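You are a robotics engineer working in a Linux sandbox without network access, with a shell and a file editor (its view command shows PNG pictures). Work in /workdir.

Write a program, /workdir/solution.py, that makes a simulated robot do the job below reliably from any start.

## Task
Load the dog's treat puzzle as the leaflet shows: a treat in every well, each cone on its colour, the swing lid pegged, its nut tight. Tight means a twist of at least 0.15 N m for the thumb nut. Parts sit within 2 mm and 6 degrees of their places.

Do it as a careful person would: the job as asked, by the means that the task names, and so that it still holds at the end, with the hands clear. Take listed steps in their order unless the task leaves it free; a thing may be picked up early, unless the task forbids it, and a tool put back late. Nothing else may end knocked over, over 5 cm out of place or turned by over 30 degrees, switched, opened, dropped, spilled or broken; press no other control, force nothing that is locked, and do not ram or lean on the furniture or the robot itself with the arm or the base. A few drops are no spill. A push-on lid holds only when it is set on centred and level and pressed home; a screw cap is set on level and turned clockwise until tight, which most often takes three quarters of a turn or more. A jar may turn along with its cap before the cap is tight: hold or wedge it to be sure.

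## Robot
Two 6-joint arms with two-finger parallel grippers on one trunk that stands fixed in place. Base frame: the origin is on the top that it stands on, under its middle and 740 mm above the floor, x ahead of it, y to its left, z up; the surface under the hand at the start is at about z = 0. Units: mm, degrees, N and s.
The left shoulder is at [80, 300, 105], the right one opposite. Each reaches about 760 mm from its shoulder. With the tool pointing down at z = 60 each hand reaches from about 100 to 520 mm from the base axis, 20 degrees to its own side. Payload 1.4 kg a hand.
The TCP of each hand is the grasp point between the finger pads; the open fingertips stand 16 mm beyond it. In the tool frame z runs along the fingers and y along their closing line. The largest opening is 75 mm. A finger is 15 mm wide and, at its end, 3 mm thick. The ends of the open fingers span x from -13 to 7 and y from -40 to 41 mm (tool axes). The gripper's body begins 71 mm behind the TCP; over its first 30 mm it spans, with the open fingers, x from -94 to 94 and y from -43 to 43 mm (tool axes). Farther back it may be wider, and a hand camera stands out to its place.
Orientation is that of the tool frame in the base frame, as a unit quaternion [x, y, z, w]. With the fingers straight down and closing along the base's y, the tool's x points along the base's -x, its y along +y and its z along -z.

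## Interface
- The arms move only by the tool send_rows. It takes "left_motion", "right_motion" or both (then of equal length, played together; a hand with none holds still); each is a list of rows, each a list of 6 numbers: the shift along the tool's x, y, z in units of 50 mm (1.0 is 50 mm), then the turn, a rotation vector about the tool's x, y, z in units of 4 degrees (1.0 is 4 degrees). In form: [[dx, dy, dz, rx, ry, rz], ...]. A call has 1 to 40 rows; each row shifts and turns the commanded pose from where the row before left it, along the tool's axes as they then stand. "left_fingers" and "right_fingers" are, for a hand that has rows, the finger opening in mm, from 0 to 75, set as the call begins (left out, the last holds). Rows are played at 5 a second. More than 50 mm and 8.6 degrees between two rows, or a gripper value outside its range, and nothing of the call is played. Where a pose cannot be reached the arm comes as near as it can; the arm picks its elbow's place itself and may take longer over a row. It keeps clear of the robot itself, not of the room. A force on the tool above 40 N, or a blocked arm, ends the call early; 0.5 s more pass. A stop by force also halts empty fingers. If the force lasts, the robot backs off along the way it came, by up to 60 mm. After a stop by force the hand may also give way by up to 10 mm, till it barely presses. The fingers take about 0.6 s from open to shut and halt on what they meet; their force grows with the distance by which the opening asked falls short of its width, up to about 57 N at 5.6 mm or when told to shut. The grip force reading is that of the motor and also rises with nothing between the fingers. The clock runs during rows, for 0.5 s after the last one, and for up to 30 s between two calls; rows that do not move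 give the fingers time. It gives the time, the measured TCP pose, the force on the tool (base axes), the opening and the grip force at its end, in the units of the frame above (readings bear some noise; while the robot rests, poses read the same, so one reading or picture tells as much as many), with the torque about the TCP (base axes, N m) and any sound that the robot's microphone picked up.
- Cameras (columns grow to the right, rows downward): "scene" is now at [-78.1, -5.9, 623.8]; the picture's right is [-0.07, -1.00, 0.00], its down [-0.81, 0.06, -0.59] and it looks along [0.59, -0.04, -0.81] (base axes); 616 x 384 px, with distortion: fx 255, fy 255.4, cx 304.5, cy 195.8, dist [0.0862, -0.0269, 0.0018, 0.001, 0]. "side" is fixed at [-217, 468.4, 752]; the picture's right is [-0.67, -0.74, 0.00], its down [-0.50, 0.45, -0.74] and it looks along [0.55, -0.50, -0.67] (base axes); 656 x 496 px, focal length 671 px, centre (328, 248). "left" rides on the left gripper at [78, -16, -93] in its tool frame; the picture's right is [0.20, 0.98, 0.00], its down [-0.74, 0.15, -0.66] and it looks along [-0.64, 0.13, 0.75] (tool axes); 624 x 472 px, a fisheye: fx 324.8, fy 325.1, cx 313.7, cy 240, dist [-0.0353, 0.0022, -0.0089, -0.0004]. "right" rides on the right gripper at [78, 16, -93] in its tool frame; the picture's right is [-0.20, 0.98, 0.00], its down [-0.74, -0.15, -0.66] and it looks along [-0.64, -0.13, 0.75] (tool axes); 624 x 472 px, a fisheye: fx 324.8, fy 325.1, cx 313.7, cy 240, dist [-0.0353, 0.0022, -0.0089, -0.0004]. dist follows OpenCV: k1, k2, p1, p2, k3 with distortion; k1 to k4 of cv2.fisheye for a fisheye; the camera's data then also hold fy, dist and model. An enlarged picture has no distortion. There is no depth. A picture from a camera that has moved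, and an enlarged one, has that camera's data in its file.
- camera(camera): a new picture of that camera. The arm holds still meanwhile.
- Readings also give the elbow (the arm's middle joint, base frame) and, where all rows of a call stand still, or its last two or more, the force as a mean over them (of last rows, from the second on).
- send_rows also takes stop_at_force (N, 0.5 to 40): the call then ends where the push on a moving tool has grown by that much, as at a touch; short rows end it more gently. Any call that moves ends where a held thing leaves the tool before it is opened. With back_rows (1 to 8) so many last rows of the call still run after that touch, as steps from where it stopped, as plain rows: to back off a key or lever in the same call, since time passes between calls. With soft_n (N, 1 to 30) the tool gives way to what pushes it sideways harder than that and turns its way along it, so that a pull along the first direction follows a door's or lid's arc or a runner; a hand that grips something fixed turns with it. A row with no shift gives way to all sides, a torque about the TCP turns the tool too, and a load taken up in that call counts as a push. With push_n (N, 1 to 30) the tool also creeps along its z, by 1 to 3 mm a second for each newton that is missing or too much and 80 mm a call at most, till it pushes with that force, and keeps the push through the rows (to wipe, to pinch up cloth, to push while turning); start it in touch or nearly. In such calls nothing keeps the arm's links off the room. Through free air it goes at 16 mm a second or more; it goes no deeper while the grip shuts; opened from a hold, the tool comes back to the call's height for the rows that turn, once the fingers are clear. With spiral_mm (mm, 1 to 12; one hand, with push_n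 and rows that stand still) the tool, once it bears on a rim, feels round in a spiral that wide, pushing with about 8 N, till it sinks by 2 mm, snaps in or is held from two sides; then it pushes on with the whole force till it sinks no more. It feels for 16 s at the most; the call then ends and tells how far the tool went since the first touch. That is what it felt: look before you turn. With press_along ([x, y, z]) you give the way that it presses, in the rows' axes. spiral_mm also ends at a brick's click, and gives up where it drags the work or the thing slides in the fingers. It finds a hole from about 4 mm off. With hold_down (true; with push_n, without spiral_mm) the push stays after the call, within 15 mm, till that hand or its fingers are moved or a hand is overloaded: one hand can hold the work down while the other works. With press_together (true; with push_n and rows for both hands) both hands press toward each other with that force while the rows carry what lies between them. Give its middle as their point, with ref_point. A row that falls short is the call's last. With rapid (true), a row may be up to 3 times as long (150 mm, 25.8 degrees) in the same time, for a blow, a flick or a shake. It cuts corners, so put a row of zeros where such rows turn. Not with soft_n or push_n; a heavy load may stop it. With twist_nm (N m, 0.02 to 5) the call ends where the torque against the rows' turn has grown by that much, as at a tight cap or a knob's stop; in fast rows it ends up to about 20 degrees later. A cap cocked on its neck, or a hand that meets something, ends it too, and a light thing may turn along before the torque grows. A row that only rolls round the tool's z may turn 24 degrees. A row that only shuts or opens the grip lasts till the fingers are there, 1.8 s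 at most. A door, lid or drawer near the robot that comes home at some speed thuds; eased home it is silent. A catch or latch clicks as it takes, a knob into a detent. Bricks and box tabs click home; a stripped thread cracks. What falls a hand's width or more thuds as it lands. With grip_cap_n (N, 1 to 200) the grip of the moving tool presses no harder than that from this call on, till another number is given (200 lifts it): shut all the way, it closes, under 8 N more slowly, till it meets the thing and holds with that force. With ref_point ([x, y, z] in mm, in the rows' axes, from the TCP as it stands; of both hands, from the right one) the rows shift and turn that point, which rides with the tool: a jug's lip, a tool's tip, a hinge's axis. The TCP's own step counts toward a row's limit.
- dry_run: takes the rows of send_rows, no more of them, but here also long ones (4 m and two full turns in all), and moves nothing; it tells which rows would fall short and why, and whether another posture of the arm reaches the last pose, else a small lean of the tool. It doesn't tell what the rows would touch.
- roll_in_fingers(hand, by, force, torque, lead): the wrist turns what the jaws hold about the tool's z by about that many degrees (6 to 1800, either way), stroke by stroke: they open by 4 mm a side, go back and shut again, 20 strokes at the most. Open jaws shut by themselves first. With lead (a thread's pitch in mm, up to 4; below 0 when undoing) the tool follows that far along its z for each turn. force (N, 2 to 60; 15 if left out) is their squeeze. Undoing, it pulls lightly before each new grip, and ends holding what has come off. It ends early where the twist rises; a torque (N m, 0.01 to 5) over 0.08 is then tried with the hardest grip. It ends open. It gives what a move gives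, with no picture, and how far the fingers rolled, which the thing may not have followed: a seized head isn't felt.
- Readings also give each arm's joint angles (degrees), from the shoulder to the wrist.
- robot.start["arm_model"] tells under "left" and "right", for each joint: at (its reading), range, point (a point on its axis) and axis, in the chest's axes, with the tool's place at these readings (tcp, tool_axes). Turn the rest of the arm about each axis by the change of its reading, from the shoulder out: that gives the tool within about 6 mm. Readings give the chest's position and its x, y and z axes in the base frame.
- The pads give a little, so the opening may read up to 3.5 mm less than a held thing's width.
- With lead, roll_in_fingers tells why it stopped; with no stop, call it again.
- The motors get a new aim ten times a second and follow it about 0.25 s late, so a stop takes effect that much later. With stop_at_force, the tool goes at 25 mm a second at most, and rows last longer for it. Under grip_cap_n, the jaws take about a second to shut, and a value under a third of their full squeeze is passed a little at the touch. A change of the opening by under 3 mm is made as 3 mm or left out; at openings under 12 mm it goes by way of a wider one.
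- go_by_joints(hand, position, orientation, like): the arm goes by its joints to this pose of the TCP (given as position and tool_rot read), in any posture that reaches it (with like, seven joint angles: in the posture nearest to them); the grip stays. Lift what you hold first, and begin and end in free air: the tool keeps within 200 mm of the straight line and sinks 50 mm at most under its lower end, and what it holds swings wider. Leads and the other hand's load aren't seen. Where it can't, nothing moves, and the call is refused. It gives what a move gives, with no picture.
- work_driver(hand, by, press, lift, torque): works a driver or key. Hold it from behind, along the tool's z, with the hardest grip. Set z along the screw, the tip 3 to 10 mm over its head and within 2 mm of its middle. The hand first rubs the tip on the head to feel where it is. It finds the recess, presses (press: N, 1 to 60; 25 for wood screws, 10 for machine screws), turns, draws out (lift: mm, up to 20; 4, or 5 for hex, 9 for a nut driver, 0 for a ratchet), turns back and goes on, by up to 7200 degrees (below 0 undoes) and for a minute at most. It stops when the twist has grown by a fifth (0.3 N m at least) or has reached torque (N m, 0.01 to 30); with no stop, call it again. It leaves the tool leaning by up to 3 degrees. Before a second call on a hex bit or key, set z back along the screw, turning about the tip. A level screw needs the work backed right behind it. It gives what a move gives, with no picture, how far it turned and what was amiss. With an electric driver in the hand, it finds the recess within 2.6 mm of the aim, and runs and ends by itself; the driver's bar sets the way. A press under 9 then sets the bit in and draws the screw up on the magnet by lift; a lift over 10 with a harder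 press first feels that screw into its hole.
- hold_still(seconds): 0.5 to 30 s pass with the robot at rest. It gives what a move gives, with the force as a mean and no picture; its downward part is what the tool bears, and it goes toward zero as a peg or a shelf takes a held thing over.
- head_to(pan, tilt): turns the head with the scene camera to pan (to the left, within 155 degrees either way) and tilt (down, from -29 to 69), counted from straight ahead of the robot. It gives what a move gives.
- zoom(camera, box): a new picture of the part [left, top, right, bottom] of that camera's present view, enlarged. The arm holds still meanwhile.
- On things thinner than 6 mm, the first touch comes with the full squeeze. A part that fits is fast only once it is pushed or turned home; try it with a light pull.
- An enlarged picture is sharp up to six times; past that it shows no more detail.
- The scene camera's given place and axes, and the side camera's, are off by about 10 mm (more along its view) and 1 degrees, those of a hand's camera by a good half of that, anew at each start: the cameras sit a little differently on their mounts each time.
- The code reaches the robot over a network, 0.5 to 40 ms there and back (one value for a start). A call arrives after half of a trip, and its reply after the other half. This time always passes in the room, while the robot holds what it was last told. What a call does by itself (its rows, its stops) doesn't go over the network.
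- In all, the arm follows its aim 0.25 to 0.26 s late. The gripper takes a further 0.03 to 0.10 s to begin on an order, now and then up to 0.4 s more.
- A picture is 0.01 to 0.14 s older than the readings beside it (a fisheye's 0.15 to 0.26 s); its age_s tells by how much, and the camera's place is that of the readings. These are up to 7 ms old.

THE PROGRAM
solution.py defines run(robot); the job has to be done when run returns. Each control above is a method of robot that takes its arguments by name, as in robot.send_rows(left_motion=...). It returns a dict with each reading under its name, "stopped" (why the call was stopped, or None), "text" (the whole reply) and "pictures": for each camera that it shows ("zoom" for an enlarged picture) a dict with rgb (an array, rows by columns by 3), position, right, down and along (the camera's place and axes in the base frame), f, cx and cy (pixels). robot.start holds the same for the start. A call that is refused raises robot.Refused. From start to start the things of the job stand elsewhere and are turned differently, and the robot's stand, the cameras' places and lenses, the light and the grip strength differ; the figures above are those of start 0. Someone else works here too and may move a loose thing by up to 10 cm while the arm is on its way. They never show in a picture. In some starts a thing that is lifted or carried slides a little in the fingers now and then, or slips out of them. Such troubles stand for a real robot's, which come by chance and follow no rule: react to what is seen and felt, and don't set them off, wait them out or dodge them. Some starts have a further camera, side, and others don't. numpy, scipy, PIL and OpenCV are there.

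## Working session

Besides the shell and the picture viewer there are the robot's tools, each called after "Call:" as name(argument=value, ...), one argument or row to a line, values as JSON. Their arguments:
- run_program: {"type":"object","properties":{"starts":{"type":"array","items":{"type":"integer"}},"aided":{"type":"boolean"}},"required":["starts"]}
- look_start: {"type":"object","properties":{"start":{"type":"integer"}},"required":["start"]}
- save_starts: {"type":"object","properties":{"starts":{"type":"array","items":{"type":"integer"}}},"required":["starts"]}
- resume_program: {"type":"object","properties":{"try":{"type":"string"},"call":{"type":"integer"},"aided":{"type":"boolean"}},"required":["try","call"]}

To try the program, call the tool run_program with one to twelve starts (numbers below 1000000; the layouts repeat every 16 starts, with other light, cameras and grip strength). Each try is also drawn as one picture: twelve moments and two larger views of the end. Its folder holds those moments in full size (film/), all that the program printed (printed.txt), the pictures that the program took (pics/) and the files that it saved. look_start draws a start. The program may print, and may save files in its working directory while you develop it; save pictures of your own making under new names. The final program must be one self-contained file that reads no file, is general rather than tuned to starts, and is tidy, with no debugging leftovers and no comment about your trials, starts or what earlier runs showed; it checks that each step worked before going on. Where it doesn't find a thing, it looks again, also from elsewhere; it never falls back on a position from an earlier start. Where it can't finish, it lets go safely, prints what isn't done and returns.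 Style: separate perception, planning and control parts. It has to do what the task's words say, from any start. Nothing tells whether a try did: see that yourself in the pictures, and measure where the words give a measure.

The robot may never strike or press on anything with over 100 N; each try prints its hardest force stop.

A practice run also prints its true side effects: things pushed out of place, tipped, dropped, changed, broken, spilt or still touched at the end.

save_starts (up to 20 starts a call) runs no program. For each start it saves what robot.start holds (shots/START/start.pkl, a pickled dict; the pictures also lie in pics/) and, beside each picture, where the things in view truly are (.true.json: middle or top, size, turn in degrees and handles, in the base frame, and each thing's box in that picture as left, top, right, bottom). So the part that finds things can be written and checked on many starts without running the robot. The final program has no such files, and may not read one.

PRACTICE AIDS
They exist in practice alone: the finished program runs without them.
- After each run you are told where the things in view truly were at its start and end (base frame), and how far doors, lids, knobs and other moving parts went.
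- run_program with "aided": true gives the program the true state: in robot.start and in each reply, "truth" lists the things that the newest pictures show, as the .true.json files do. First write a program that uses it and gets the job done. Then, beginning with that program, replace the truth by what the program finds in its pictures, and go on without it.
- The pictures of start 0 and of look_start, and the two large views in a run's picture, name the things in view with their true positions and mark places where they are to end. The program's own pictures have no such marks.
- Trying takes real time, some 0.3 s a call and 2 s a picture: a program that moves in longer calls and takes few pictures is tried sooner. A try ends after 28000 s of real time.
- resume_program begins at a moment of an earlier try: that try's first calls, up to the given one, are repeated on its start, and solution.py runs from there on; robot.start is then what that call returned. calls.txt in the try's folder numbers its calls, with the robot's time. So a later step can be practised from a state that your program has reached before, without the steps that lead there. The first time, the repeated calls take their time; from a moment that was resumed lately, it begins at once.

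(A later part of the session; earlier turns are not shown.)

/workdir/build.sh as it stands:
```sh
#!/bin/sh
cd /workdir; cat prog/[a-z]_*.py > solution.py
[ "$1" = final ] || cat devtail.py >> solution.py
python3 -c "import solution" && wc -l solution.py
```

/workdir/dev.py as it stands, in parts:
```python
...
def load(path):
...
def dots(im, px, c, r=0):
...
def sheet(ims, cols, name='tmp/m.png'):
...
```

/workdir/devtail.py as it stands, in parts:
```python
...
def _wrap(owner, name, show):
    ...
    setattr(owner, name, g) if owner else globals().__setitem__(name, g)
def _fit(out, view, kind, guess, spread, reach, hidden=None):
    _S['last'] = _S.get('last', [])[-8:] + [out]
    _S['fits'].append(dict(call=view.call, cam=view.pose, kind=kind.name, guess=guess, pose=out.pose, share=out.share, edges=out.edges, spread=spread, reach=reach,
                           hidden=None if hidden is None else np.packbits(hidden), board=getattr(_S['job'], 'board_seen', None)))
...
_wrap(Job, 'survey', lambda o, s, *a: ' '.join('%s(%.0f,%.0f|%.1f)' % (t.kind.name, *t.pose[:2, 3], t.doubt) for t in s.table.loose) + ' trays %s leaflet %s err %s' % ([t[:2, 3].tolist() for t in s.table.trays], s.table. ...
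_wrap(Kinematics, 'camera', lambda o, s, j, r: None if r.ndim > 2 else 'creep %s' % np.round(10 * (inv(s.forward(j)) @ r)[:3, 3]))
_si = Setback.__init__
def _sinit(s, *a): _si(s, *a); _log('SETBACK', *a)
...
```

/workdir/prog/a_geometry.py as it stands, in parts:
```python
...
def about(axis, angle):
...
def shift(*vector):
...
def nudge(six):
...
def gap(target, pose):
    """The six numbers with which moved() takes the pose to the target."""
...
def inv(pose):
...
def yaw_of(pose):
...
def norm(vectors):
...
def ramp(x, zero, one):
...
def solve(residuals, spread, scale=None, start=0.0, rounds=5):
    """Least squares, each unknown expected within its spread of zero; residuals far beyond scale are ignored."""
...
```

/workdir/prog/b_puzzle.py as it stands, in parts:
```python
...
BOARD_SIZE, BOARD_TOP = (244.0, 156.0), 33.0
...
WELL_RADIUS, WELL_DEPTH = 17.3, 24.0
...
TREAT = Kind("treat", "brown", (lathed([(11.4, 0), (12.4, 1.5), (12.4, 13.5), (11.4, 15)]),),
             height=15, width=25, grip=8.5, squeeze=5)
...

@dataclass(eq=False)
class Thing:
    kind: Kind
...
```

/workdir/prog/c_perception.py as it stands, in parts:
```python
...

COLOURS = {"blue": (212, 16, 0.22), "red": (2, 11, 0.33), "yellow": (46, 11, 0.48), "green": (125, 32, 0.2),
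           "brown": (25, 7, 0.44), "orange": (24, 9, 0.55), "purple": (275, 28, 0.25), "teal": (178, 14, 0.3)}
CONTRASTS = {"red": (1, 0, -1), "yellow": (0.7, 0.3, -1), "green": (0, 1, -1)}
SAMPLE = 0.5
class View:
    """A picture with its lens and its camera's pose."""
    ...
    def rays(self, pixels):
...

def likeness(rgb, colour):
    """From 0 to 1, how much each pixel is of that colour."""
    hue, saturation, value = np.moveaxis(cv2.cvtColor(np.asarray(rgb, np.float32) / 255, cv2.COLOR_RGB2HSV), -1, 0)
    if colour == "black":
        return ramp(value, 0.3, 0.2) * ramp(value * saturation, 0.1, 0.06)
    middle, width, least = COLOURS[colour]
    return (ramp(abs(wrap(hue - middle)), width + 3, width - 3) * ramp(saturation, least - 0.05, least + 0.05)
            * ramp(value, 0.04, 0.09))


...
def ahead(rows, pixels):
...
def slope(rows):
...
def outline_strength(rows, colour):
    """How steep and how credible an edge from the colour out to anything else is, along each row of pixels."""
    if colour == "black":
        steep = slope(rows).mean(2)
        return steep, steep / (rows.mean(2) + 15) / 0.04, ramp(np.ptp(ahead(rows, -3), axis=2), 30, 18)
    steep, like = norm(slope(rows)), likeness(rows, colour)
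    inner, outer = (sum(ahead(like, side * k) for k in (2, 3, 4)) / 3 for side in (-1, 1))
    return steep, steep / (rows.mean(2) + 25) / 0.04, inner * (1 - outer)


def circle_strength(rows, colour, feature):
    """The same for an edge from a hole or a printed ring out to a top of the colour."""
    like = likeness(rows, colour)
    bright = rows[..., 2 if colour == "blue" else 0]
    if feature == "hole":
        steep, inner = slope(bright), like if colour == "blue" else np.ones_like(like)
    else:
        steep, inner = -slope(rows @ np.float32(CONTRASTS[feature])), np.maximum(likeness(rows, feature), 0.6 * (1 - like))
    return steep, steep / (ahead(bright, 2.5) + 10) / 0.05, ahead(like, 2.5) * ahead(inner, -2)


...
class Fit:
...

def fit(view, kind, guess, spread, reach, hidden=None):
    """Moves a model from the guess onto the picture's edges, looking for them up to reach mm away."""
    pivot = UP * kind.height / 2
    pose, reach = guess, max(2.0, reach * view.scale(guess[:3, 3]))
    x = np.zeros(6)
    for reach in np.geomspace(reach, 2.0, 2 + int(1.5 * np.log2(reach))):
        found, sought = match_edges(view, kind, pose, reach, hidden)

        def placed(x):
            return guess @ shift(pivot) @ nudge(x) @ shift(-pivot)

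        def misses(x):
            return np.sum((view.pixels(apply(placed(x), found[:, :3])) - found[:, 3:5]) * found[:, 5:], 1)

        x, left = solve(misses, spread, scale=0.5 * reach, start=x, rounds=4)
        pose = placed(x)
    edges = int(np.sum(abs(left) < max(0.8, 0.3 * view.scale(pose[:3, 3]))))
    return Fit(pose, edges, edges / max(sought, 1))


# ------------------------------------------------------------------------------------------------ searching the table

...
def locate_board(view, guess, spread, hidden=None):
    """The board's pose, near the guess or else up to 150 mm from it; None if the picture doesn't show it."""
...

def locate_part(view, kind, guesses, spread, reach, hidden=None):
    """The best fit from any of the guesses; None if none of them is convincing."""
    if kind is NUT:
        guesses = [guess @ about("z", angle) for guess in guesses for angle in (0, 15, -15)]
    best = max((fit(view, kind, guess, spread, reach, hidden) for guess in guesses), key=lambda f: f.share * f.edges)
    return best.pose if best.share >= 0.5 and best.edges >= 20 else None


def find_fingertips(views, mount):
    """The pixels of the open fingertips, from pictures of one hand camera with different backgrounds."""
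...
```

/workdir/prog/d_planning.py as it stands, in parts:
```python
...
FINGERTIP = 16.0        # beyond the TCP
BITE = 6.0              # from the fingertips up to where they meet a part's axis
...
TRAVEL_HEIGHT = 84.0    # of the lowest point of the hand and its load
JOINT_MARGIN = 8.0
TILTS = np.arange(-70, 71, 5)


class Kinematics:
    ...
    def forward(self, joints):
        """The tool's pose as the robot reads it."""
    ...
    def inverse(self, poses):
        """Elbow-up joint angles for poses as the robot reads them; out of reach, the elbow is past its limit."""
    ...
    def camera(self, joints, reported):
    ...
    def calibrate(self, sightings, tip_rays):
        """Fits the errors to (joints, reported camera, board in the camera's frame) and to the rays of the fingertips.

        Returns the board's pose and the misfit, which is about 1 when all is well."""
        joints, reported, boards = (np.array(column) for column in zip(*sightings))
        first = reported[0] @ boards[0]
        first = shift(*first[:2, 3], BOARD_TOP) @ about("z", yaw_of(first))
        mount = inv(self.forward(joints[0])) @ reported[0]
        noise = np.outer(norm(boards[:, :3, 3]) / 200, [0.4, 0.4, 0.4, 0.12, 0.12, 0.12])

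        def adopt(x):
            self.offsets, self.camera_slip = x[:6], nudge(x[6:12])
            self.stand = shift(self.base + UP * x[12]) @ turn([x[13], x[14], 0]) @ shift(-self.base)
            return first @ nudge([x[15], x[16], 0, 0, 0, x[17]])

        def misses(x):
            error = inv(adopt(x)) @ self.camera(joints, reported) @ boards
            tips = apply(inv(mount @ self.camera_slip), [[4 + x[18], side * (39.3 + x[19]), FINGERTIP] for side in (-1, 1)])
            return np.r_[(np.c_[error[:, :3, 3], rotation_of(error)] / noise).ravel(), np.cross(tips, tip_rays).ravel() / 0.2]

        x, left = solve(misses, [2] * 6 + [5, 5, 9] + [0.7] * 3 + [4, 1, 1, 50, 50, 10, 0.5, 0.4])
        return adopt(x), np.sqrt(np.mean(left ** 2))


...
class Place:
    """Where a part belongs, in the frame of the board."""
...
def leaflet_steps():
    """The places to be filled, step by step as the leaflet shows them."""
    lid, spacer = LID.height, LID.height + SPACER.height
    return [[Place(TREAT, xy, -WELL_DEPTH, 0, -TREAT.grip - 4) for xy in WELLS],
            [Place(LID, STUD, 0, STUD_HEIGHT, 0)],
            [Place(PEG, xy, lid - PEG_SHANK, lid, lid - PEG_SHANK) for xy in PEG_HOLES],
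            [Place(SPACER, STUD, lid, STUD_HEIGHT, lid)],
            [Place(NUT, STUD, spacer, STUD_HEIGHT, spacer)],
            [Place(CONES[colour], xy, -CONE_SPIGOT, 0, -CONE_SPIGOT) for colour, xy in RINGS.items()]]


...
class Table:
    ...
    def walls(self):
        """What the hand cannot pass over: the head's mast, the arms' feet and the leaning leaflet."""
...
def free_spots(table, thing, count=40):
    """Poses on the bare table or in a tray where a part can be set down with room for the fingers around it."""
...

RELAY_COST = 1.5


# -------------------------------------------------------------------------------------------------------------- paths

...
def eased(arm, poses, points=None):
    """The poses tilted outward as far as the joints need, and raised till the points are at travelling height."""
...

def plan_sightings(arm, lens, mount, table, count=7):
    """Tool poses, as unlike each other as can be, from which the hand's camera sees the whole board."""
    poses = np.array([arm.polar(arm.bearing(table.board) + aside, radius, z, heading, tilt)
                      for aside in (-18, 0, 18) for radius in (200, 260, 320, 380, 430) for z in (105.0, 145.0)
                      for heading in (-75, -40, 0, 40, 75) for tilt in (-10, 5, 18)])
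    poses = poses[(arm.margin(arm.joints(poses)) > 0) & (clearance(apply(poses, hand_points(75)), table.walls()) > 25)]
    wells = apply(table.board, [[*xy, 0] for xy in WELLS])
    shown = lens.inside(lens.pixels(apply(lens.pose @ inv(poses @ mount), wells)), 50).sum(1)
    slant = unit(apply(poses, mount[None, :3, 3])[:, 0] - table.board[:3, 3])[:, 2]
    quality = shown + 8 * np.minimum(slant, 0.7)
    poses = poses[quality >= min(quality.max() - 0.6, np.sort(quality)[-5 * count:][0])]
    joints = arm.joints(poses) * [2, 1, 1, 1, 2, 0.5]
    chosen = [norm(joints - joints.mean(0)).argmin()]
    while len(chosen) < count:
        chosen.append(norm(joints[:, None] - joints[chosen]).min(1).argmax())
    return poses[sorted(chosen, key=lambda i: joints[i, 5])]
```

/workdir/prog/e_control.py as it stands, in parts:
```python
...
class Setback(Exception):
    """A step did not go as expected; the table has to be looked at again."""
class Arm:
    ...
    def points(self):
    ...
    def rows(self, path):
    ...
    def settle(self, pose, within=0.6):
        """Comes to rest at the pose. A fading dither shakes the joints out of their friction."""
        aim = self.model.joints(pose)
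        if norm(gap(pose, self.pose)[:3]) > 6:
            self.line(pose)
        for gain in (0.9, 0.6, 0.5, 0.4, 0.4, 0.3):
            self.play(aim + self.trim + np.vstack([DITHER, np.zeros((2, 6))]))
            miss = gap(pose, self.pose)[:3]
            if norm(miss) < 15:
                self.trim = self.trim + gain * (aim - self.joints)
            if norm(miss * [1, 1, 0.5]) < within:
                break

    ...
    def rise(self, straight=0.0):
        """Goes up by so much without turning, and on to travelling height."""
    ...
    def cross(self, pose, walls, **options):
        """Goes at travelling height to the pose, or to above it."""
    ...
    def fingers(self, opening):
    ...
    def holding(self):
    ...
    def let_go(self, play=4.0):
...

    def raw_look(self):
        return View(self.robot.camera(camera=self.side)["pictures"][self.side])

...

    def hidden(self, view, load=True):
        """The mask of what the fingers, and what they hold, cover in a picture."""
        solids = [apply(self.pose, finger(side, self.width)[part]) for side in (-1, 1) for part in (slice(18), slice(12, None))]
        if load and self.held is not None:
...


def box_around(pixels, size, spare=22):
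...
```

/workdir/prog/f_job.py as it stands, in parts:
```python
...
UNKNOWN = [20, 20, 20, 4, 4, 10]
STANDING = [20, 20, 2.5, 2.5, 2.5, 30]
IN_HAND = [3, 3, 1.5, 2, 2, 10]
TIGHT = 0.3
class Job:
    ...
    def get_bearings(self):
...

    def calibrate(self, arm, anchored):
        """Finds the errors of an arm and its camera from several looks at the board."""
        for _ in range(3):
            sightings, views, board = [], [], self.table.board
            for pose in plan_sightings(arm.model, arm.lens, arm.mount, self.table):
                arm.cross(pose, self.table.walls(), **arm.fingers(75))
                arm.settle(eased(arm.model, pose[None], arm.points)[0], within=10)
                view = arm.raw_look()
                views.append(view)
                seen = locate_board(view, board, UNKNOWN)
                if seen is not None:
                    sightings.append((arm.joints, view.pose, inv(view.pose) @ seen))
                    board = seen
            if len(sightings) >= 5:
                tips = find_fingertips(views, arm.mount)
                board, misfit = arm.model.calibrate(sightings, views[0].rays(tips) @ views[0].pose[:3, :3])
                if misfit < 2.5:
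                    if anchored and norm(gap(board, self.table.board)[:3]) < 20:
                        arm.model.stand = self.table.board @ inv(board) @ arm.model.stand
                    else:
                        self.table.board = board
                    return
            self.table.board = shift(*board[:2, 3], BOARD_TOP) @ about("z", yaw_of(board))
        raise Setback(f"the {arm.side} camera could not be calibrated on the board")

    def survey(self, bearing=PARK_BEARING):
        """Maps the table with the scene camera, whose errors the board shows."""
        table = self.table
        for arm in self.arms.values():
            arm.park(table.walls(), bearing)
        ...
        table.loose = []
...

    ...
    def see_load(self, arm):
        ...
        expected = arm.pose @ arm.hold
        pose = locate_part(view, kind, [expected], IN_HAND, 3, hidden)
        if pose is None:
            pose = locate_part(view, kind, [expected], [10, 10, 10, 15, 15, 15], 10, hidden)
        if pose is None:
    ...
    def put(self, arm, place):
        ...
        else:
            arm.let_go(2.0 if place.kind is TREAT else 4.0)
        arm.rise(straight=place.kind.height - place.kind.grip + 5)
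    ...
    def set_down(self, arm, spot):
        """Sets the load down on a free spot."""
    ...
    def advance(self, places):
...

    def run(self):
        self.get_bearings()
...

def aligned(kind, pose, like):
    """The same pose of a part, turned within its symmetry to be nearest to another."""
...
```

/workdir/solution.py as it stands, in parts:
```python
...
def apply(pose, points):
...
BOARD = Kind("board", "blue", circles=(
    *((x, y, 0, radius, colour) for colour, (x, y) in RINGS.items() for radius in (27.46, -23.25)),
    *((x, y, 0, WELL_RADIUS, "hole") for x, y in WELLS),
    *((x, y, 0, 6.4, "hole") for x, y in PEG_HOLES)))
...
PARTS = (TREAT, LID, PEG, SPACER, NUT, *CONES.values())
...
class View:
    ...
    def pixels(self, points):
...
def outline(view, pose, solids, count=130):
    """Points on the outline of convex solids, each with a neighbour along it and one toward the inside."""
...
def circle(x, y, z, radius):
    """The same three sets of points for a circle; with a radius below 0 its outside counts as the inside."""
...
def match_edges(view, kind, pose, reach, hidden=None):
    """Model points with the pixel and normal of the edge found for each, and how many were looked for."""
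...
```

```bash
cd /workdir && grep -v creep runs/009_start4/trace.txt | cut -c1-200 | sed -n '70,100p'; ls -l --time-style=full-iso runs/009_start4/pics | awk 'NR%25==2{print $7,$9}'; ls -ld --time-style=full-iso runs/008_start4/* runs/009_start4/* solution.py| awk '{print $7,$9}'; sed -n '98,104p' runs/009_start4/calls.txt | cut -c1-200
cat >> dev.py <<'EOF'
KIND = {k.name: k for k in PARTS + (BOARD,)}
def fitview(run, f):
    v = load(glob.glob(f"{run}/pics/{f['call']:03d}_*.png")[0][:-4]); v.pose = f['cam']; return v
def fithidden(v, f): return None if f['hidden'] is None else np.unpackbits(f['hidden'])[:v.size.prod()].reshape(v.size[::-1]) > 0
def overlay(run, f, size=400, pose=None, crop=True):
    v = fitview(run, f); k = KIND[f['kind']]; pose = f['pose'] if pose is None else pose; hid = fithidden(v, f)
    pts = [circle(*c[:4])[0] for c in k.circles] + ([outline(v, pose, k.solids, 100)[0]] if k.solids else [])
    px = v.pixels(apply(pose, np.vstack(pts))); im = np.clip(255 * (v.image / 255) ** .8, 0, 255).astype(np.uint8)
    c = np.clip((px.min(0) + px.max(0)) / 2, 0, v.size); h = min(max(np.ptp(px, axis=0).max() * .85, 30), 312) if crop else 312
    if not crop: c = v.size / 2
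    s = size / (2 * h); M = np.float32([[s, 0, size / 2 - s * c[0]], [0, s, size / 2 - s * c[1]]])
    im = cv2.warpAffine(im, M, (size, size), flags=cv2.INTER_CUBIC)
    if hid is not None:
        m = cv2.warpAffine(np.uint8(hid), M, (size, size)); im[(m > 0) & (cv2.erode(m, np.ones((3, 3))) == 0)] = (90, 90, 0)
    found, n = match_edges(v, k, pose, 3, hid)
    dots(im, (px - c) * s + size / 2, (255, 255, 255)); dots(im, (found[:, 3:5] - c) * s + size / 2, (0, 255, 0), 1)
    cv2.putText(im, '%d %s %.2f' % (f['call'], f['kind'], f['share']), (4, 14), 0, .45, (255, 255, 0), 1); return im
def fits(run): return pickle.load(open(run + '/fits.pkl', 'rb'))
def show(run, calls, cols=4, size=380, kind=None, crop=True):
    F = fits(run); ims = []
    for c in calls:
        c_f = [f for f in F if f['call'] == c and (kind is None or f['kind'] == kind)]
        c_f = [f for f in c_f if f['kind'] == c_f[-1]['kind']]
        ims.append(overlay(run, max(c_f, key=lambda f: f['share'] * f['edges']), size, crop=crop))
    sheet(ims, cols)
EOF
python3 -c "
exec(open('dev.py').read()); show('runs/009_start4',[83,93,98,107,124,128,146,163])"
```

```text
[167 292s] settle [-0.3 -0.2  1.3  0.   0.1 -0.1]
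[168 292s] locate_board  q=0.87/229 [ 0.9  0.1  0.3 -0.1 -0.   0.2]
[169 292s] locate_part treat NONE q=0.48/46 
[169 292s] locate_part treat  q=0.60/63 [ 4.9 -0.9 -4.4 -9.  -6.5  3.9] at [186.9 -63.6  31.7]
[176 313s] settle [-0.5 -1.  -0.3  1.3 -0.   0.2]
[177 313s] locate_board  q=0.91/236 [-1.   1.5  0.6  0.1  0.  -0.1]
[179 320s] settle [-0.1 -0.2 -0.1  1.9 -0.8  0.5]
[180 320s] locate_board  q=0.92/248 [0.3 0.3 0.4 0.1 0.  0. ]
[186 340s] settle [ 0.4 -0.9  0.1  1.4 -0.6  0.6]
[187 340s] locate_board  q=0.88/232 [-0.3 -0.4  0.5  0.1  0.  -0. ]
[190 343s] lower left 6.2 [0.4 4. ]
[194 347s] locate_board  q=0.89/269 [ 1.3  0.8 -0.1  0.   0.2  0.2]
[194 347s] locate_part treat  q=0.93/71 [-3.5 -2.4 -0.8 -0.6  0.1  4.3] at [179.4 -63.1   8.2]
[194 347s] plan_move left treat from [397.2 176.    4. ] to (0.0, -40.0) cost 0.3
[196 350s] locate_part treat  q=1.00/130 [ 0.9  0.3  0.4 -0.2 -0.5 -1.8] at [398.  176.3   4.4]
[207 376s] settle [-22.6  19.2  21.4   1.1  -6.8  -0.7]
[208 376s] locate_part treat  q=0.95/124 [ 0.2 -3.1 -1.4  0.3 -0.1 -1.5] at [398.3 173.3   3.1]
[209 378s] lower left -4.0 [-22.   17.5]
[211 385s] grip width 24.4 hold [23.3  1.5 22.5] tilt 6 q [ 25.  41.  73.  73.  87. -45.]
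[216 392s] locate_board  q=0.96/393 [-0.4 -2.2 -0.1 -0.  -0.  -0.2]
[216 392s] SETBACK the treat has slipped out of the fingers
[216 392s] Traceback (most recent call last):
  File "solution.py", line 1412, in run
    try: _run(_Spy(robot))
         ~~~~^^^^^^^^^^^^^
  File "solution.py", line 1358, in run
    Job(robot).run()
    ~~~~~~~~~~~~~~^^
  File "solution.py", line 1348, in run
    self.advance(places)
    ~~~~~~~~~~~~^^^^^^^^
00:00:00.000000000 000_left.json
00:00:00.000000000 039_left.png
00:00:00.000000000 091_scene.json
00:00:00.000000000 122_left.png
00:00:00.000000000 180_left.json
00:00:00.000000000 254_left.png
00:00:00.000000000 runs/008_start4/calls.txt
14:51:14.984181023 runs/008_start4/film
00:00:00.000000000 runs/008_start4/film.png
14:51:04.912249601 runs/008_start4/fits.pkl
14:51:04.895538109 runs/008_start4/pics
14:51:04.908180598 runs/008_start4/printed.txt
14:50:43.086402199 runs/008_start4/solution.py
14:51:04.908180598 runs/008_start4/trace.txt
00:00:00.000000000 runs/009_start4/calls.txt
15:02:28.532209432 runs/009_start4/film
00:00:00.000000000 runs/009_start4/film.png
15:01:56.389839963 runs/009_start4/fits.pkl
15:01:56.285350499 runs/009_start4/pics
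15:01:56.388208076 runs/009_start4/printed.txt
14:52:10.523250919 runs/009_start4/solution.py
15:01:56.388208076 runs/009_start4/trace.txt
14:51:35.543125439 solution.py
98 186.4 s zoom
99 189.8 s send_rows
100 189.8 s camera
101 191.0 s send_rows
102 192.2 s send_rows
103 193.3 s send_rows
104 194.4 s send_rowsTraceback (most recent call last):
  File "<string>", line 2, in <module>
    exec(open('dev.py').read()); show('runs/009_start4',[83,93,98,107,124,128,146,163])
                                 ~~~~^^^^^^^^^^^^^^^^^^^^^^^^^^^^^^^^^^^^^^^^^^^^^^^^^^
  File "<string>", line 42, in show
  File "<string>", line 24, in overlay
  File "<string>", line 21, in fitview
IndexError: list index out of range
```

View /workdir/tmp/m.png

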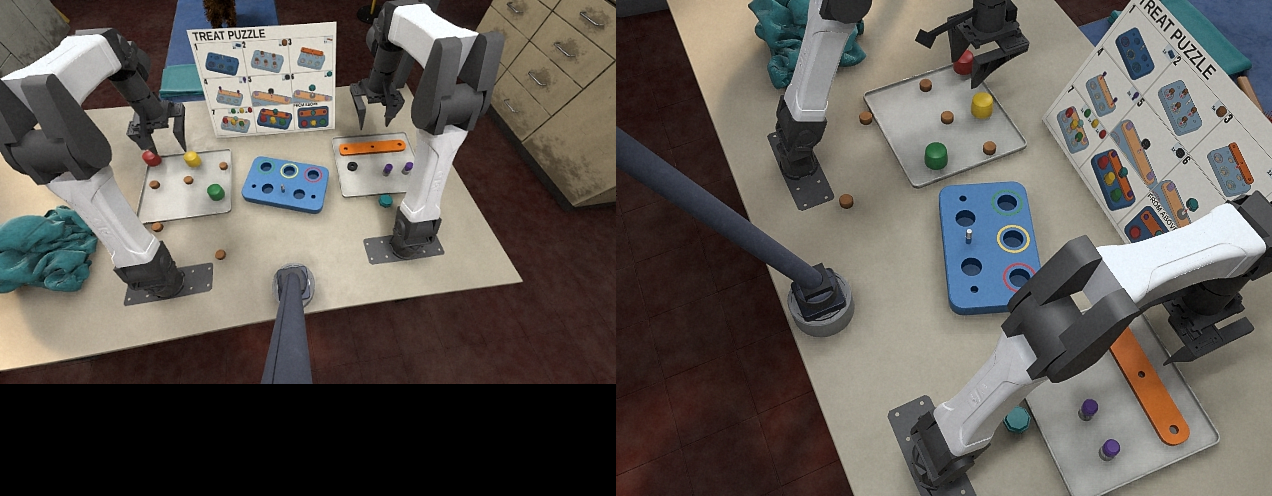

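```bash
cd /workdir && python3 - <<'EOF'
p='/workdir/dev.py'; s=open(p).read()
s=s.replace('''    v = load(glob.glob(f"{run}/pics/{f['call']:03d}_*.png")[0][:-4]); v.pose = f['cam']; return v''','''    v = load(picfile(run, f['call'])); v.pose = f['cam']; return v
def picfile(run, call):
    C = [int(l.split()[0]) for l in open(run + '/calls.txt') if l.split()[-1] in ('camera', 'zoom')]
    P = sorted((p[:-4] for p in glob.glob(run + '/pics/*.png') if '/000_' not in p), key=lambda p: int(p.split('/')[-1].split('_')[0]))
    if len(P) < len(C): return P[len(P) - len(C) + C.index(call + C[-len(P)] - min(f['call'] for f in fits(run)))]
    return P[C.index(call)]''')
open(p,'w').write(s)
EOF
grep -c -E "camera|zoom" runs/009_start4/calls.txt; ls runs/009_start4/pics/*.png | wc -l; python3 -c "
exec(open('dev.py').read()); show('runs/009_start4',[83,93,98,107,124,128,146,169])"
```

```text
59
63
```

View /workdir/tmp/m.png

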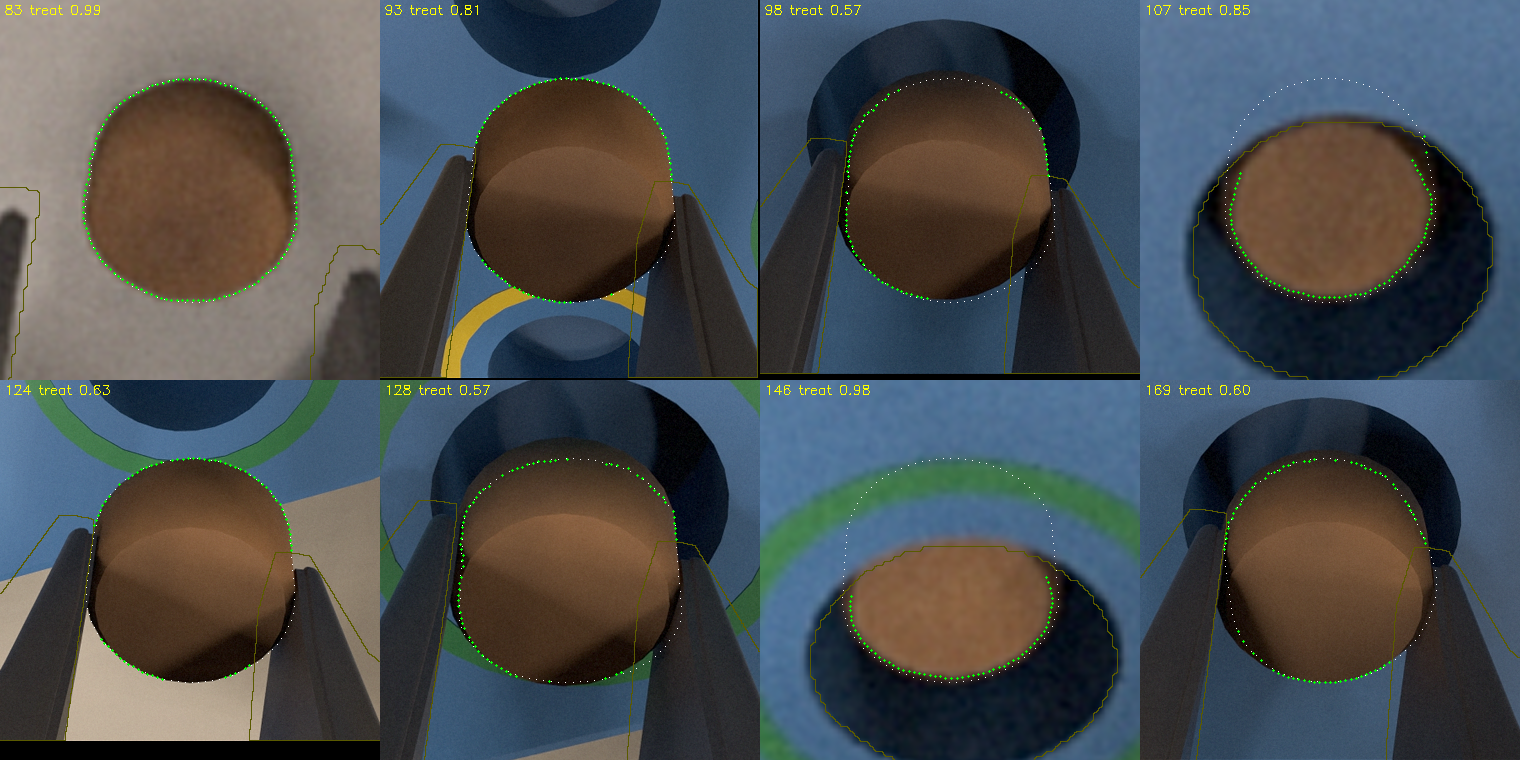

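```bash
cd /workdir && cat > ed.py <<'EOF'
import glob
def rep(a, b, n=1):
    hits = [p for p in glob.glob('/workdir/prog/*.py') + ['/workdir/devtail.py'] if a in open(p).read()]
    assert len(hits) == 1, (len(hits), a)
    s = open(hits[0]).read(); assert n == 0 or s.count(a) == n, (s.count(a), a)
    open(hits[0], 'w').write(s.replace(a, b))
def cut(a, z, b):
    """replace from a up to (not including) z"""
    hits = [p for p in glob.glob('/workdir/prog/*.py') if a in open(p).read()]
    assert len(hits) == 1, (len(hits), a)
    s = open(hits[0]).read(); assert s.count(a) == 1, a
    i = s.index(a); j = s.index(z, i + len(a)) if z else len(s)
    open(hits[0], 'w').write(s[:i] + b + s[j:])
EOF
python3 - <<'EOF'
from ed import *
cut('COLOURS = {','CONTRASTS','''# hue, its tolerance, the least saturation and the usual one
COLOURS = {"blue": (212, 16, 0.22, 0.55), "red": (2, 11, 0.33, 0.75), "yellow": (46, 11, 0.48, 0.85),
           "green": (125, 32, 0.2, 0.62), "brown": (25, 7, 0.44, 0.6), "orange": (24, 9, 0.55, 0.87),
           "purple": (270, 28, 0.25, 0.62), "teal": (180, 14, 0.3, 0.78)}
''')
rep("    middle, width, least = COLOURS[colour]\n","    middle, width, least, _ = COLOURS[colour]\n")
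rep('''    hue, saturation, value = np.moveaxis(cv2.cvtColor(np.asarray(rgb, np.float32) / 255, cv2.COLOR_RGB2HSV), -1, 0)
''','''    hue, saturation, value = hsv(rgb)
''')
rep('''def likeness(rgb''','''def hsv(rgb):
    return np.moveaxis(cv2.cvtColor(np.asarray(rgb, np.float32) / 255, cv2.COLOR_RGB2HSV), -1, 0)


def likeness(rgb''')
cut('    steep, like = norm(slope(rows)), likeness(rows, colour)','def circle_strength','''    hue, saturation, value = hsv(gaussian_filter1d(rows, 0.8 / SAMPLE, axis=1))
    middle, _, _, usual = COLOURS[colour]
    off = abs(saturation * value / (value + 0.02) * np.exp(1j * np.radians(hue - middle)) / usual - 1)
    steep = norm(slope(rows))
    return (steep, steep / (rows.mean(2) + 25) / 0.04,
            ramp(ahead(off, 2.5) - ahead(off, -2.5), 0.08, 0.25) * ramp(ahead(off, -2.5), 1.0, 0.75))


''')
cut('def fit(view','# ------------------------------------------------------------------------------------------------ searching','''def fit(view, kind, guess, spread, reach, hidden=None, pivot=None):
    """Moves a model from the guess onto the picture's edges, looking for them up to reach mm away.

    The spreads hold for shifts along and turns about the axes of the pivot, by default the model's middle."""
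    pivot = guess @ shift(0, 0, kind.height / 2) if pivot is None else pivot
    scale = view.scale(pivot[:3, 3])
    local, x = inv(pivot) @ guess, np.zeros(6)
    for reach in np.geomspace(max(2.5, reach * scale), 2.5, 2 + int(1.5 * np.log2(max(2, reach * scale)))):
        found, sought = match_edges(view, kind, pivot @ nudge(x) @ local, reach, hidden)

        def misses(x):
            return np.sum((view.pixels(apply(pivot @ nudge(x) @ local, found[:, :3])) - found[:, 3:5]) * found[:, 5:], 1)

        x, left = solve(misses, spread, scale=0.4 * reach, start=x, rounds=4)
    edges = int(np.sum(abs(left) < max(0.8, 0.25 * scale)))
    return Fit(pivot @ nudge(x) @ local, edges, edges / max(sought, 1))


''')
rep("def locate_part(view, kind, guesses, spread, reach, hidden=None):","def locate_part(view, kind, guesses, spread, reach, hidden=None, pivot=None):")
rep("    best = max((fit(view, kind, guess, spread, reach, hidden) for guess in guesses), key=lambda f: f.share * f.edges)","    best = max((fit(view, kind, guess, spread, reach, hidden, pivot) for guess in guesses),\n               key=lambda result: result.share * result.edges)")
rep("def _fit(out, view, kind, guess, spread, reach, hidden=None):","def _fit(out, view, kind, guess, spread, reach, hidden=None, pivot=None):")
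rep("spread=spread, reach=reach,","spread=spread, reach=reach, pivot=pivot,")
rep("_wrap(Kinematics, 'camera', lambda o, s, j, r: None if r.ndim > 2 else 'creep %s' % np.round(10 * (inv(s.forward(j)) @ r)[:3, 3]))\n","")
rep('''            if norm(miss) < 15:
                self.trim = self.trim + gain * (aim - self.joints)
''','''            self.trim = np.clip(self.trim + gain * (aim - self.joints), -1.5, 1.5)
''')
cut('    def raw_look(self):','    def hidden(self','''    def _correct(self, view):
        """Gives a picture its true pose. The arm creeps on after a move; the picture tells how far."""
        self.reading = shift(view.eye - (self.reading @ self.mount)[:3, 3]) @ self.reading
        self.joints = self.model.inverse(self.reading)
        view.pose = self.model.camera(self.joints, view.pose)
        return view

    def raw_look(self):
        return View(self.robot.camera(camera=self.side)["pictures"][self.side])

    def look(self):
        return self._correct(self.raw_look())

    def look_closely(self, points):
        """An enlarged picture of the points."""
        pixels = self.lens.pixels(apply(self.lens.pose @ inv(self.pose @ self.mount @ self.model.camera_slip), points))
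        reply = self.robot.zoom(camera=self.side, box=box_around(pixels, self.lens.size))
        return self._correct(View(reply["pictures"]["zoom"]))

''')
cut('    def calibrate(self, arm, anchored):','    def survey(','''    def calibrate(self, arm, anchored):
        """Finds the errors of an arm and its camera from several looks at the board, starting anew if that moves."""
        table, sightings, views, poses = self.table, [], [], []
        for _ in range(4 * SIGHTINGS):
            poses = poses or list(plan_sightings(arm.model, arm.lens, arm.mount, table))
            pose = eased(arm.model, poses.pop()[None], arm.points)[0]
            arm.cross(pose, table.walls(), **arm.fingers(75))
            arm.settle(pose, within=10)
            views.append(arm.raw_look())
            seen = locate_board(views[-1], table.board, UNKNOWN)
            if seen is None:
                continue
            if norm(gap(seen, table.board)[:2]) > 18:
                anchored, poses, sightings = False, [] if sightings else poses, []
            board, table.board = table.board, levelled(seen)
            anchor = board if not sightings else anchor
            sightings = sightings[1 - SIGHTINGS:] + [(arm.model.inverse(views[-1].pose @ inv(arm.mount)), views[-1].pose,
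                                                      inv(views[-1].pose) @ seen)]
            if len(sightings) == SIGHTINGS:
                tips = find_fingertips(views, arm.mount)
                table.board, misfit = arm.model.calibrate(sightings, views[0].rays(tips) @ views[0].pose[:3, :3])
                if misfit < 2.2:
                    if anchored:
                        arm.model.stand, table.board = anchor @ inv(table.board) @ arm.model.stand, anchor
                    return
        raise Setback(f"the {arm.side} camera could not be calibrated on the board")

''')
rep("def plan_sightings(arm, lens, mount, table, count=7):","def plan_sightings(arm, lens, mount, table):")
rep("np.sort(quality)[-5 * count:][0]","np.sort(quality)[-5 * SIGHTINGS:][0]")
rep("    while len(chosen) < count:","    while len(chosen) < SIGHTINGS:")
rep("JOINT_MARGIN = 8.0\n","JOINT_MARGIN = 8.0\nSIGHTINGS = 7           # looks at the board that calibrate an arm\nRELAY_COST = 2.0        # of setting a part down on its way\n")
rep("RELAY_COST = 1.5\n\n\n","")
rep('''        first = reported[0] @ boards[0]
        first = shift(*first[:2, 3], BOARD_TOP) @ about("z", yaw_of(first))
''','''        first = levelled(reported[0] @ boards[0])
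''')
rep('''        self.table.board = shift(*board[:2, 3], BOARD_TOP) @ about("z", yaw_of(board))
''','''        self.table.board = levelled(board)
''')
rep('''@dataclass(eq=False)
class Thing:''','''def levelled(board):
    return shift(*board[:2, 3], BOARD_TOP) @ about("z", yaw_of(board))


@dataclass(eq=False)
class Thing:''')
rep("Place(TREAT, xy, -WELL_DEPTH, 0, -TREAT.grip - 4)","Place(TREAT, xy, -WELL_DEPTH, 0, 1 - TREAT.grip)")
rep("IN_HAND = [3, 3, 1.5, 2, 2, 10]","IN_HAND = [1.5, 0.5, 1.0, 0.7, 1.2, 1.5]\nSLID = [8, 1, 8, 2, 15, 5]")
cut('        pose = locate_part(view, kind, [expected], IN_HAND, 3, hidden)','        if pose is None:\n            raise Setback(f"the {kind.name} cannot be made','''        pinch = arm.pose @ shift(0, 0, FINGERTIP - BITE)
        pose = locate_part(view, kind, [expected], IN_HAND, 2.5, hidden, pinch)
        if pose is None:
            pose = locate_part(view, kind, [expected], SLID, 10, hidden, pinch)
''')
rep("arm.let_go(2.0 if place.kind is TREAT else 4.0)","arm.let_go(1.5 if place.kind is TREAT else 4.0)")
cut('    def run(self):','def aligned','''    def recover(self):
        """Empties the hands and looks at everything again."""
        for arm in self.arms.values():
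            if arm.holding():
                arm.rise(straight=25)
                spots = free_spots(self.table, Thing(arm.held, arm.pose @ arm.hold))
                self.set_down(arm, spots[0])
            elif arm.parked is None:
                arm.held = None
                arm.rise(straight=25)
        self.survey()

    def run(self):
        self.get_bearings()
        self.survey()
        for step in self.steps:
            setbacks = 0
            while setbacks < 2 and (places := [place for place in step if not place.filled]):
                try:
                    self.advance(places)
                except Setback:
                    setbacks += 1
                    self.recover()


''')
EOF
./build.sh; cat > tmp/t4.py <<'EOF'
exec(open('dev.py').read())
run='runs/009_start4'; F=fits(run); ims=[]
for c in [83,93,98,107,124,128,146,169]:
    f=[f for f in F if f['call']==c and f['kind']=='treat'][0]; v=fitview(run,f)
    r=fit(v,TREAT,f['guess'],[1.5,1.5,1,1,1,1],3,fithidden(v,f)); f['share']=r.share; print(c,r.share,gap(r.pose,f['guess'])); ims.append(overlay(run,f,300,r.pose))
sheet(ims,4)
EOF
python3 tmp/t4.py
```

```text
1447 solution.py
83 0.9846153846153847 [ 0.48  0.8   0.35  0.07  0.2  -0.01]
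93 0.9263157894736842 [ 0.54  1.67  0.95 -0.32 -0.17  0.11]
98 0.7659574468085106 [ 0.16 -0.16 -0.37  0.21 -0.2  -0.08]
107 0.6842105263157895 [-1.57  0.25 -1.04 -0.08 -0.25  0.02]
124 0.8773584905660378 [ 1.58  0.64  1.92 -0.13 -0.1  -0.09]
128 0.7547169811320755 [ 0.21  0.03  0.1  -1.03  0.77 -0.22]
146 0.7758620689655172 [-1.44 -0.66 -0.81  0.01 -0.14  0.  ]
169 0.9340659340659341 [ 0.12  0.35  0.09 -0.14 -0.06  0.19]
```

View /workdir/tmp/m.png

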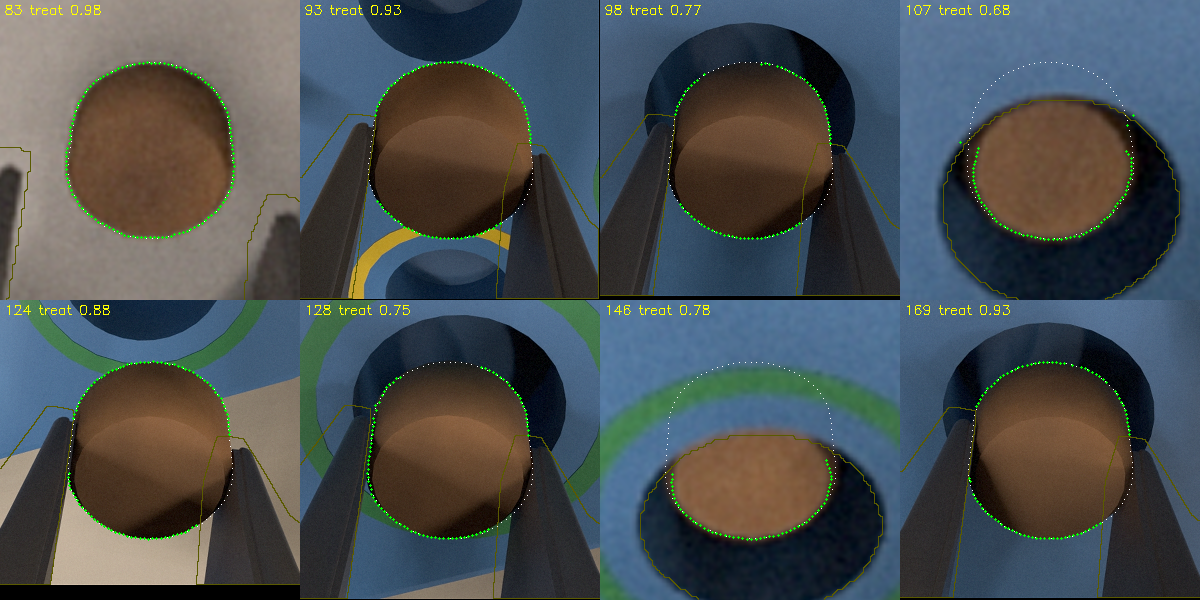

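Call:
run_program(
  starts=[0,11,5],
)

```text
start 0: the program ran to its end; ended at 229 s after 108 calls; force stops 0; side effects: none; picture: runs/010_start0/film.png
truly, at the start (base frame, mm): puzzle board middle [373.0, -61.0, 33.0], turned 75.0 degrees; round dog treat middle [276.0, 318.0, 12.0], turned -85.0 degrees; round dog treat middle [176.0, 90.0, 8.0], turned 75.0 degrees; round dog treat middle [258.0, 191.0, 12.0], turned 173.0 degrees; round dog treat middle [347.0, 158.0, 12.0], turned -3.0 degrees; round dog treat middle [353.0, 327.0, 12.0], turned 6.0 degrees; red hiding cone middle [412.0, 329.0, 24.0], turned -85.0 degrees; yellow hiding cone middle [367.0, 262.0, 24.0], turned -87.0 degrees; green hiding cone middle [444.0, 267.0, 24.0], turned -180.0 degrees; swing lid middle [404.0, -368.0, 10.0], turned -96.0 degrees; spacer ring middle [343.0, -281.0, 9.0], turned -96.0 degrees; locking peg middle [297.0, -377.0, 25.0], turned -96.0 degrees; locking peg middle [290.0, -438.0, 25.0], turned -96.0 degrees; thumb nut middle [263.0, -272.0, 15.0], turned 110.0 degrees; treat puzzle parts tray middle [357.0, 244.0, 6.0], turned -85.0 degrees; treat puzzle parts tray middle [344.0, -362.0, 9.0], turned -96.0 degrees
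truly, at the end (base frame, mm): puzzle board middle [373.0, -61.0, 33.0], turned 75.0 degrees; round dog treat middle [276.0, 318.0, 12.0], turned -85.0 degrees; round dog treat middle [176.0, 90.0, 8.0], turned 75.0 degrees; round dog treat middle [258.0, 191.0, 12.0], turned 173.0 degrees; round dog treat middle [347.0, 158.0, 12.0], turned -3.0 degrees; round dog treat middle [353.0, 327.0, 12.0], turned 6.0 degrees; red hiding cone middle [412.0, 329.0, 24.0], turned -85.0 degrees; yellow hiding cone middle [367.0, 262.0, 24.0], turned -87.0 degrees; green hiding cone middle [444.0, 267.0, 24.0], turned -180.0 degrees; swing lid middle [404.0, -368.0, 10.0], turned -96.0 degrees; spacer ring middle [343.0, -281.0, 9.0], turned -96.0 degrees; locking peg middle [297.0, -377.0, 25.0], turned -96.0 degrees; locking peg middle [290.0, -438.0, 25.0], turned -96.0 degrees; thumb nut middle [263.0, -272.0, 15.0], turned 110.0 degrees; teal t-shirt middle [184.0, 546.0, 46.0], its own corners (two of the hem, then the upper outer ends) [[141.0, 448.0, 2.0], [160.0, 480.0, 1.0], [224.0, 450.0, 30.0], [209.0, 450.0, 4.0]], the middle of its top edge [205.0, 605.0, 79.0], 13% lying open; treat puzzle parts tray middle [344.0, -362.0, 9.0], turned -96.0 degrees
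s()
    ~~~~~~~~~~~~~~~~~^^
  File "solution.py", line 1150, in get_bearings
    self.calibrate(self.use(side), anchored=side == "right")
    ~~~~~~~~~~~~~~^^^^^^^^^^^^^^^^^^^^^^^^^^^^^^^^^^^^^^^^^^
  File "solution.py", line 1177, in calibrate
    raise Setback(f"the {arm.side} camera could not be calibrated on the board")
<run_path>.Setback: the right camera could not be calibrated on the board

start 11: the program ran to its end; ended at 954 s after 626 calls; force stops 0; side effects: none; picture: runs/010_start11/film.png
truly, at the start (base frame, mm): puzzle board middle [271.0, -5.0, 33.0], turned 78.0 degrees; round dog treat middle [300.0, 221.0, 12.0], turned 151.0 degrees; round dog treat middle [141.0, 333.0, 8.0], turned -135.0 degrees; round dog treat middle [113.0, 205.0, 8.0], turned -94.0 degrees; round dog treat middle [448.0, 394.0, 12.0], turned 53.0 degrees; round dog treat middle [349.0, 228.0, 12.0], turned 81.0 degrees; red hiding cone middle [364.0, 394.0, 24.0], turned 30.0 degrees; yellow hiding cone middle [412.0, 285.0, 24.0], turned -90.0 degrees; green hiding cone middle [440.0, 225.0, 24.0], turned -80.0 degrees; swing lid middle [412.0, -314.0, 10.0], turned -93.0 degrees; spacer ring middle [347.0, -230.0, 9.0], turned -93.0 degrees; locking peg middle [306.0, -328.0, 25.0], turned -93.0 degrees; locking peg middle [302.0, -390.0, 25.0], turned -93.0 degrees; thumb nut middle [183.0, -248.0, 11.0], turned -168.0 degrees; treat puzzle parts tray middle [350.0, 285.0, 6.0], turned -90.0 degrees; treat puzzle parts tray middle [352.0, -311.0, 9.0], turned -93.0 degrees
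truly, at the end (base frame, mm): puzzle board middle [271.0, -5.0, 33.0], turned 78.0 degrees; round dog treat middle [325.0, 60.0, 17.0], turned 126.0 degrees; round dog treat middle [141.0, 333.0, 8.0], turned -135.0 degrees; round dog treat middle [113.0, 205.0, 8.0], turned -94.0 degrees; round dog treat middle [448.0, 394.0, 12.0], turned 53.0 degrees; round dog treat middle [245.0, 48.0, 17.0], turned 42.0 degrees; red hiding cone middle [116.0, 34.0, 20.0], turned -53.0 degrees; yellow hiding cone middle [310.0, -13.0, 45.0], turned -77.0 degrees; green hiding cone middle [326.0, 60.0, 45.0], turned -115.0 degrees; swing lid middle [235.0, 2.0, 38.0], turned -102.0 degrees; spacer ring middle [349.0, -234.0, 20.0], turned -8.0 degrees; locking peg middle [270.0, 109.0, 49.0], turned -119.0 degrees; locking peg middle [217.0, -86.0, 40.0], turned -3.0 degrees; thumb nut middle [115.0, -15.0, 11.0], turned -159.0 degrees; teal t-shirt middle [184.0, 596.0, 46.0], its own corners (two of the hem, then the upper outer ends) [[141.0, 498.0, 2.0], [160.0, 530.0, 1.0], [224.0, 500.0, 30.0], [209.0, 500.0, 4.0]], the middle of its top edge [205.0, 655.0, 79.0], 13% lying open; treat puzzle parts tray middle [352.0, -311.0, 9.0], turned -93.0 degrees

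start 5: the program ran to its end; ended at 573 s after 353 calls; force stops 1, the hardest at 40 N; side effects: puzzle peg1 is still touched; picture: runs/010_start5/film.png
truly, at the start (base frame, mm): puzzle board middle [281.0, -54.0, 33.0], turned -175.0 degrees; round dog treat middle [417.0, 345.0, 12.0], turned 96.0 degrees; round dog treat middle [202.0, 86.0, 8.0], turned -40.0 degrees; round dog treat middle [107.0, 99.0, 8.0], turned -34.0 degrees; round dog treat middle [315.0, 133.0, 12.0], turned 162.0 degrees; round dog treat middle [348.0, 213.0, 12.0], turned 70.0 degrees; red hiding cone middle [363.0, 332.0, 24.0], turned -10.0 degrees; yellow hiding cone middle [441.0, 255.0, 24.0], turned 44.0 degrees; green hiding cone middle [392.0, 126.0, 24.0], turned -63.0 degrees; swing lid middle [402.0, -351.0, 10.0], turned -93.0 degrees; spacer ring middle [336.0, -268.0, 9.0], turned -93.0 degrees; locking peg middle [296.0, -366.0, 25.0], turned -93.0 degrees; locking peg middle [293.0, -428.0, 25.0], turned -93.0 degrees; thumb nut middle [279.0, -244.0, 15.0], turned 163.0 degrees; treat puzzle parts tray middle [350.0, 235.0, 6.0], turned -90.0 degrees; treat puzzle parts tray middle [342.0, -348.0, 9.0], turned -93.0 degrees
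truly, at the end (base frame, mm): puzzle board middle [281.0, -53.0, 33.0], turned -175.0 degrees; round dog treat middle [332.0, -85.0, 17.0], turned 60.0 degrees; round dog treat middle [276.0, -11.0, 17.0], turned -58.0 degrees; round dog treat middle [236.0, -94.0, 17.0], turned -73.0 degrees; round dog treat middle [352.0, -4.0, 17.0], turned 84.0 degrees; round dog treat middle [202.0, -20.0, 17.0], turned 12.0 degrees; red hiding cone middle [363.0, 332.0, 24.0], turned -10.0 degrees; yellow hiding cone middle [441.0, 255.0, 24.0], turned 44.0 degrees; green hiding cone middle [392.0, 126.0, 24.0], turned -63.0 degrees; swing lid middle [284.0, -89.0, 38.0], turned 5.0 degrees; spacer ring middle [336.0, -268.0, 9.0], turned -93.0 degrees; locking peg middle [374.0, -82.0, 40.0], turned 61.0 degrees; locking peg middle [378.0, -78.0, 82.0], turned -21.0 degrees; thumb nut middle [279.0, -244.0, 15.0], turned 163.0 degrees; teal t-shirt middle [184.0, 546.0, 46.0], its own corners (two of the hem, then the upper outer ends) [[141.0, 448.0, 2.0], [160.0, 480.0, 1.0], [224.0, 450.0, 30.0], [209.0, 450.0, 4.0]], the middle of its top edge [205.0, 605.0, 79.0], 13% lying open; treat puzzle leaflet middle [605.0, -56.0, 133.0], turned -91.0 degrees
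^^^^^^^^^^^^^^^^^^^^^^^^^^^^^^^^^^^^^^^^^^^^^^^^^^^^^^^^^^^^^^^^^^^^^^^^^^^^^
  File "solution.py", line 960, in play
    raise Setback(f"the {self.side} arm was stopped: {reply['stopped']}")
<run_path>.Setback: the right arm was stopped: stopped in row 5 (right hand): the force on the tool passed its limit at 40 N (the readings are from after the stop); the commanded pose is now the measured one
```

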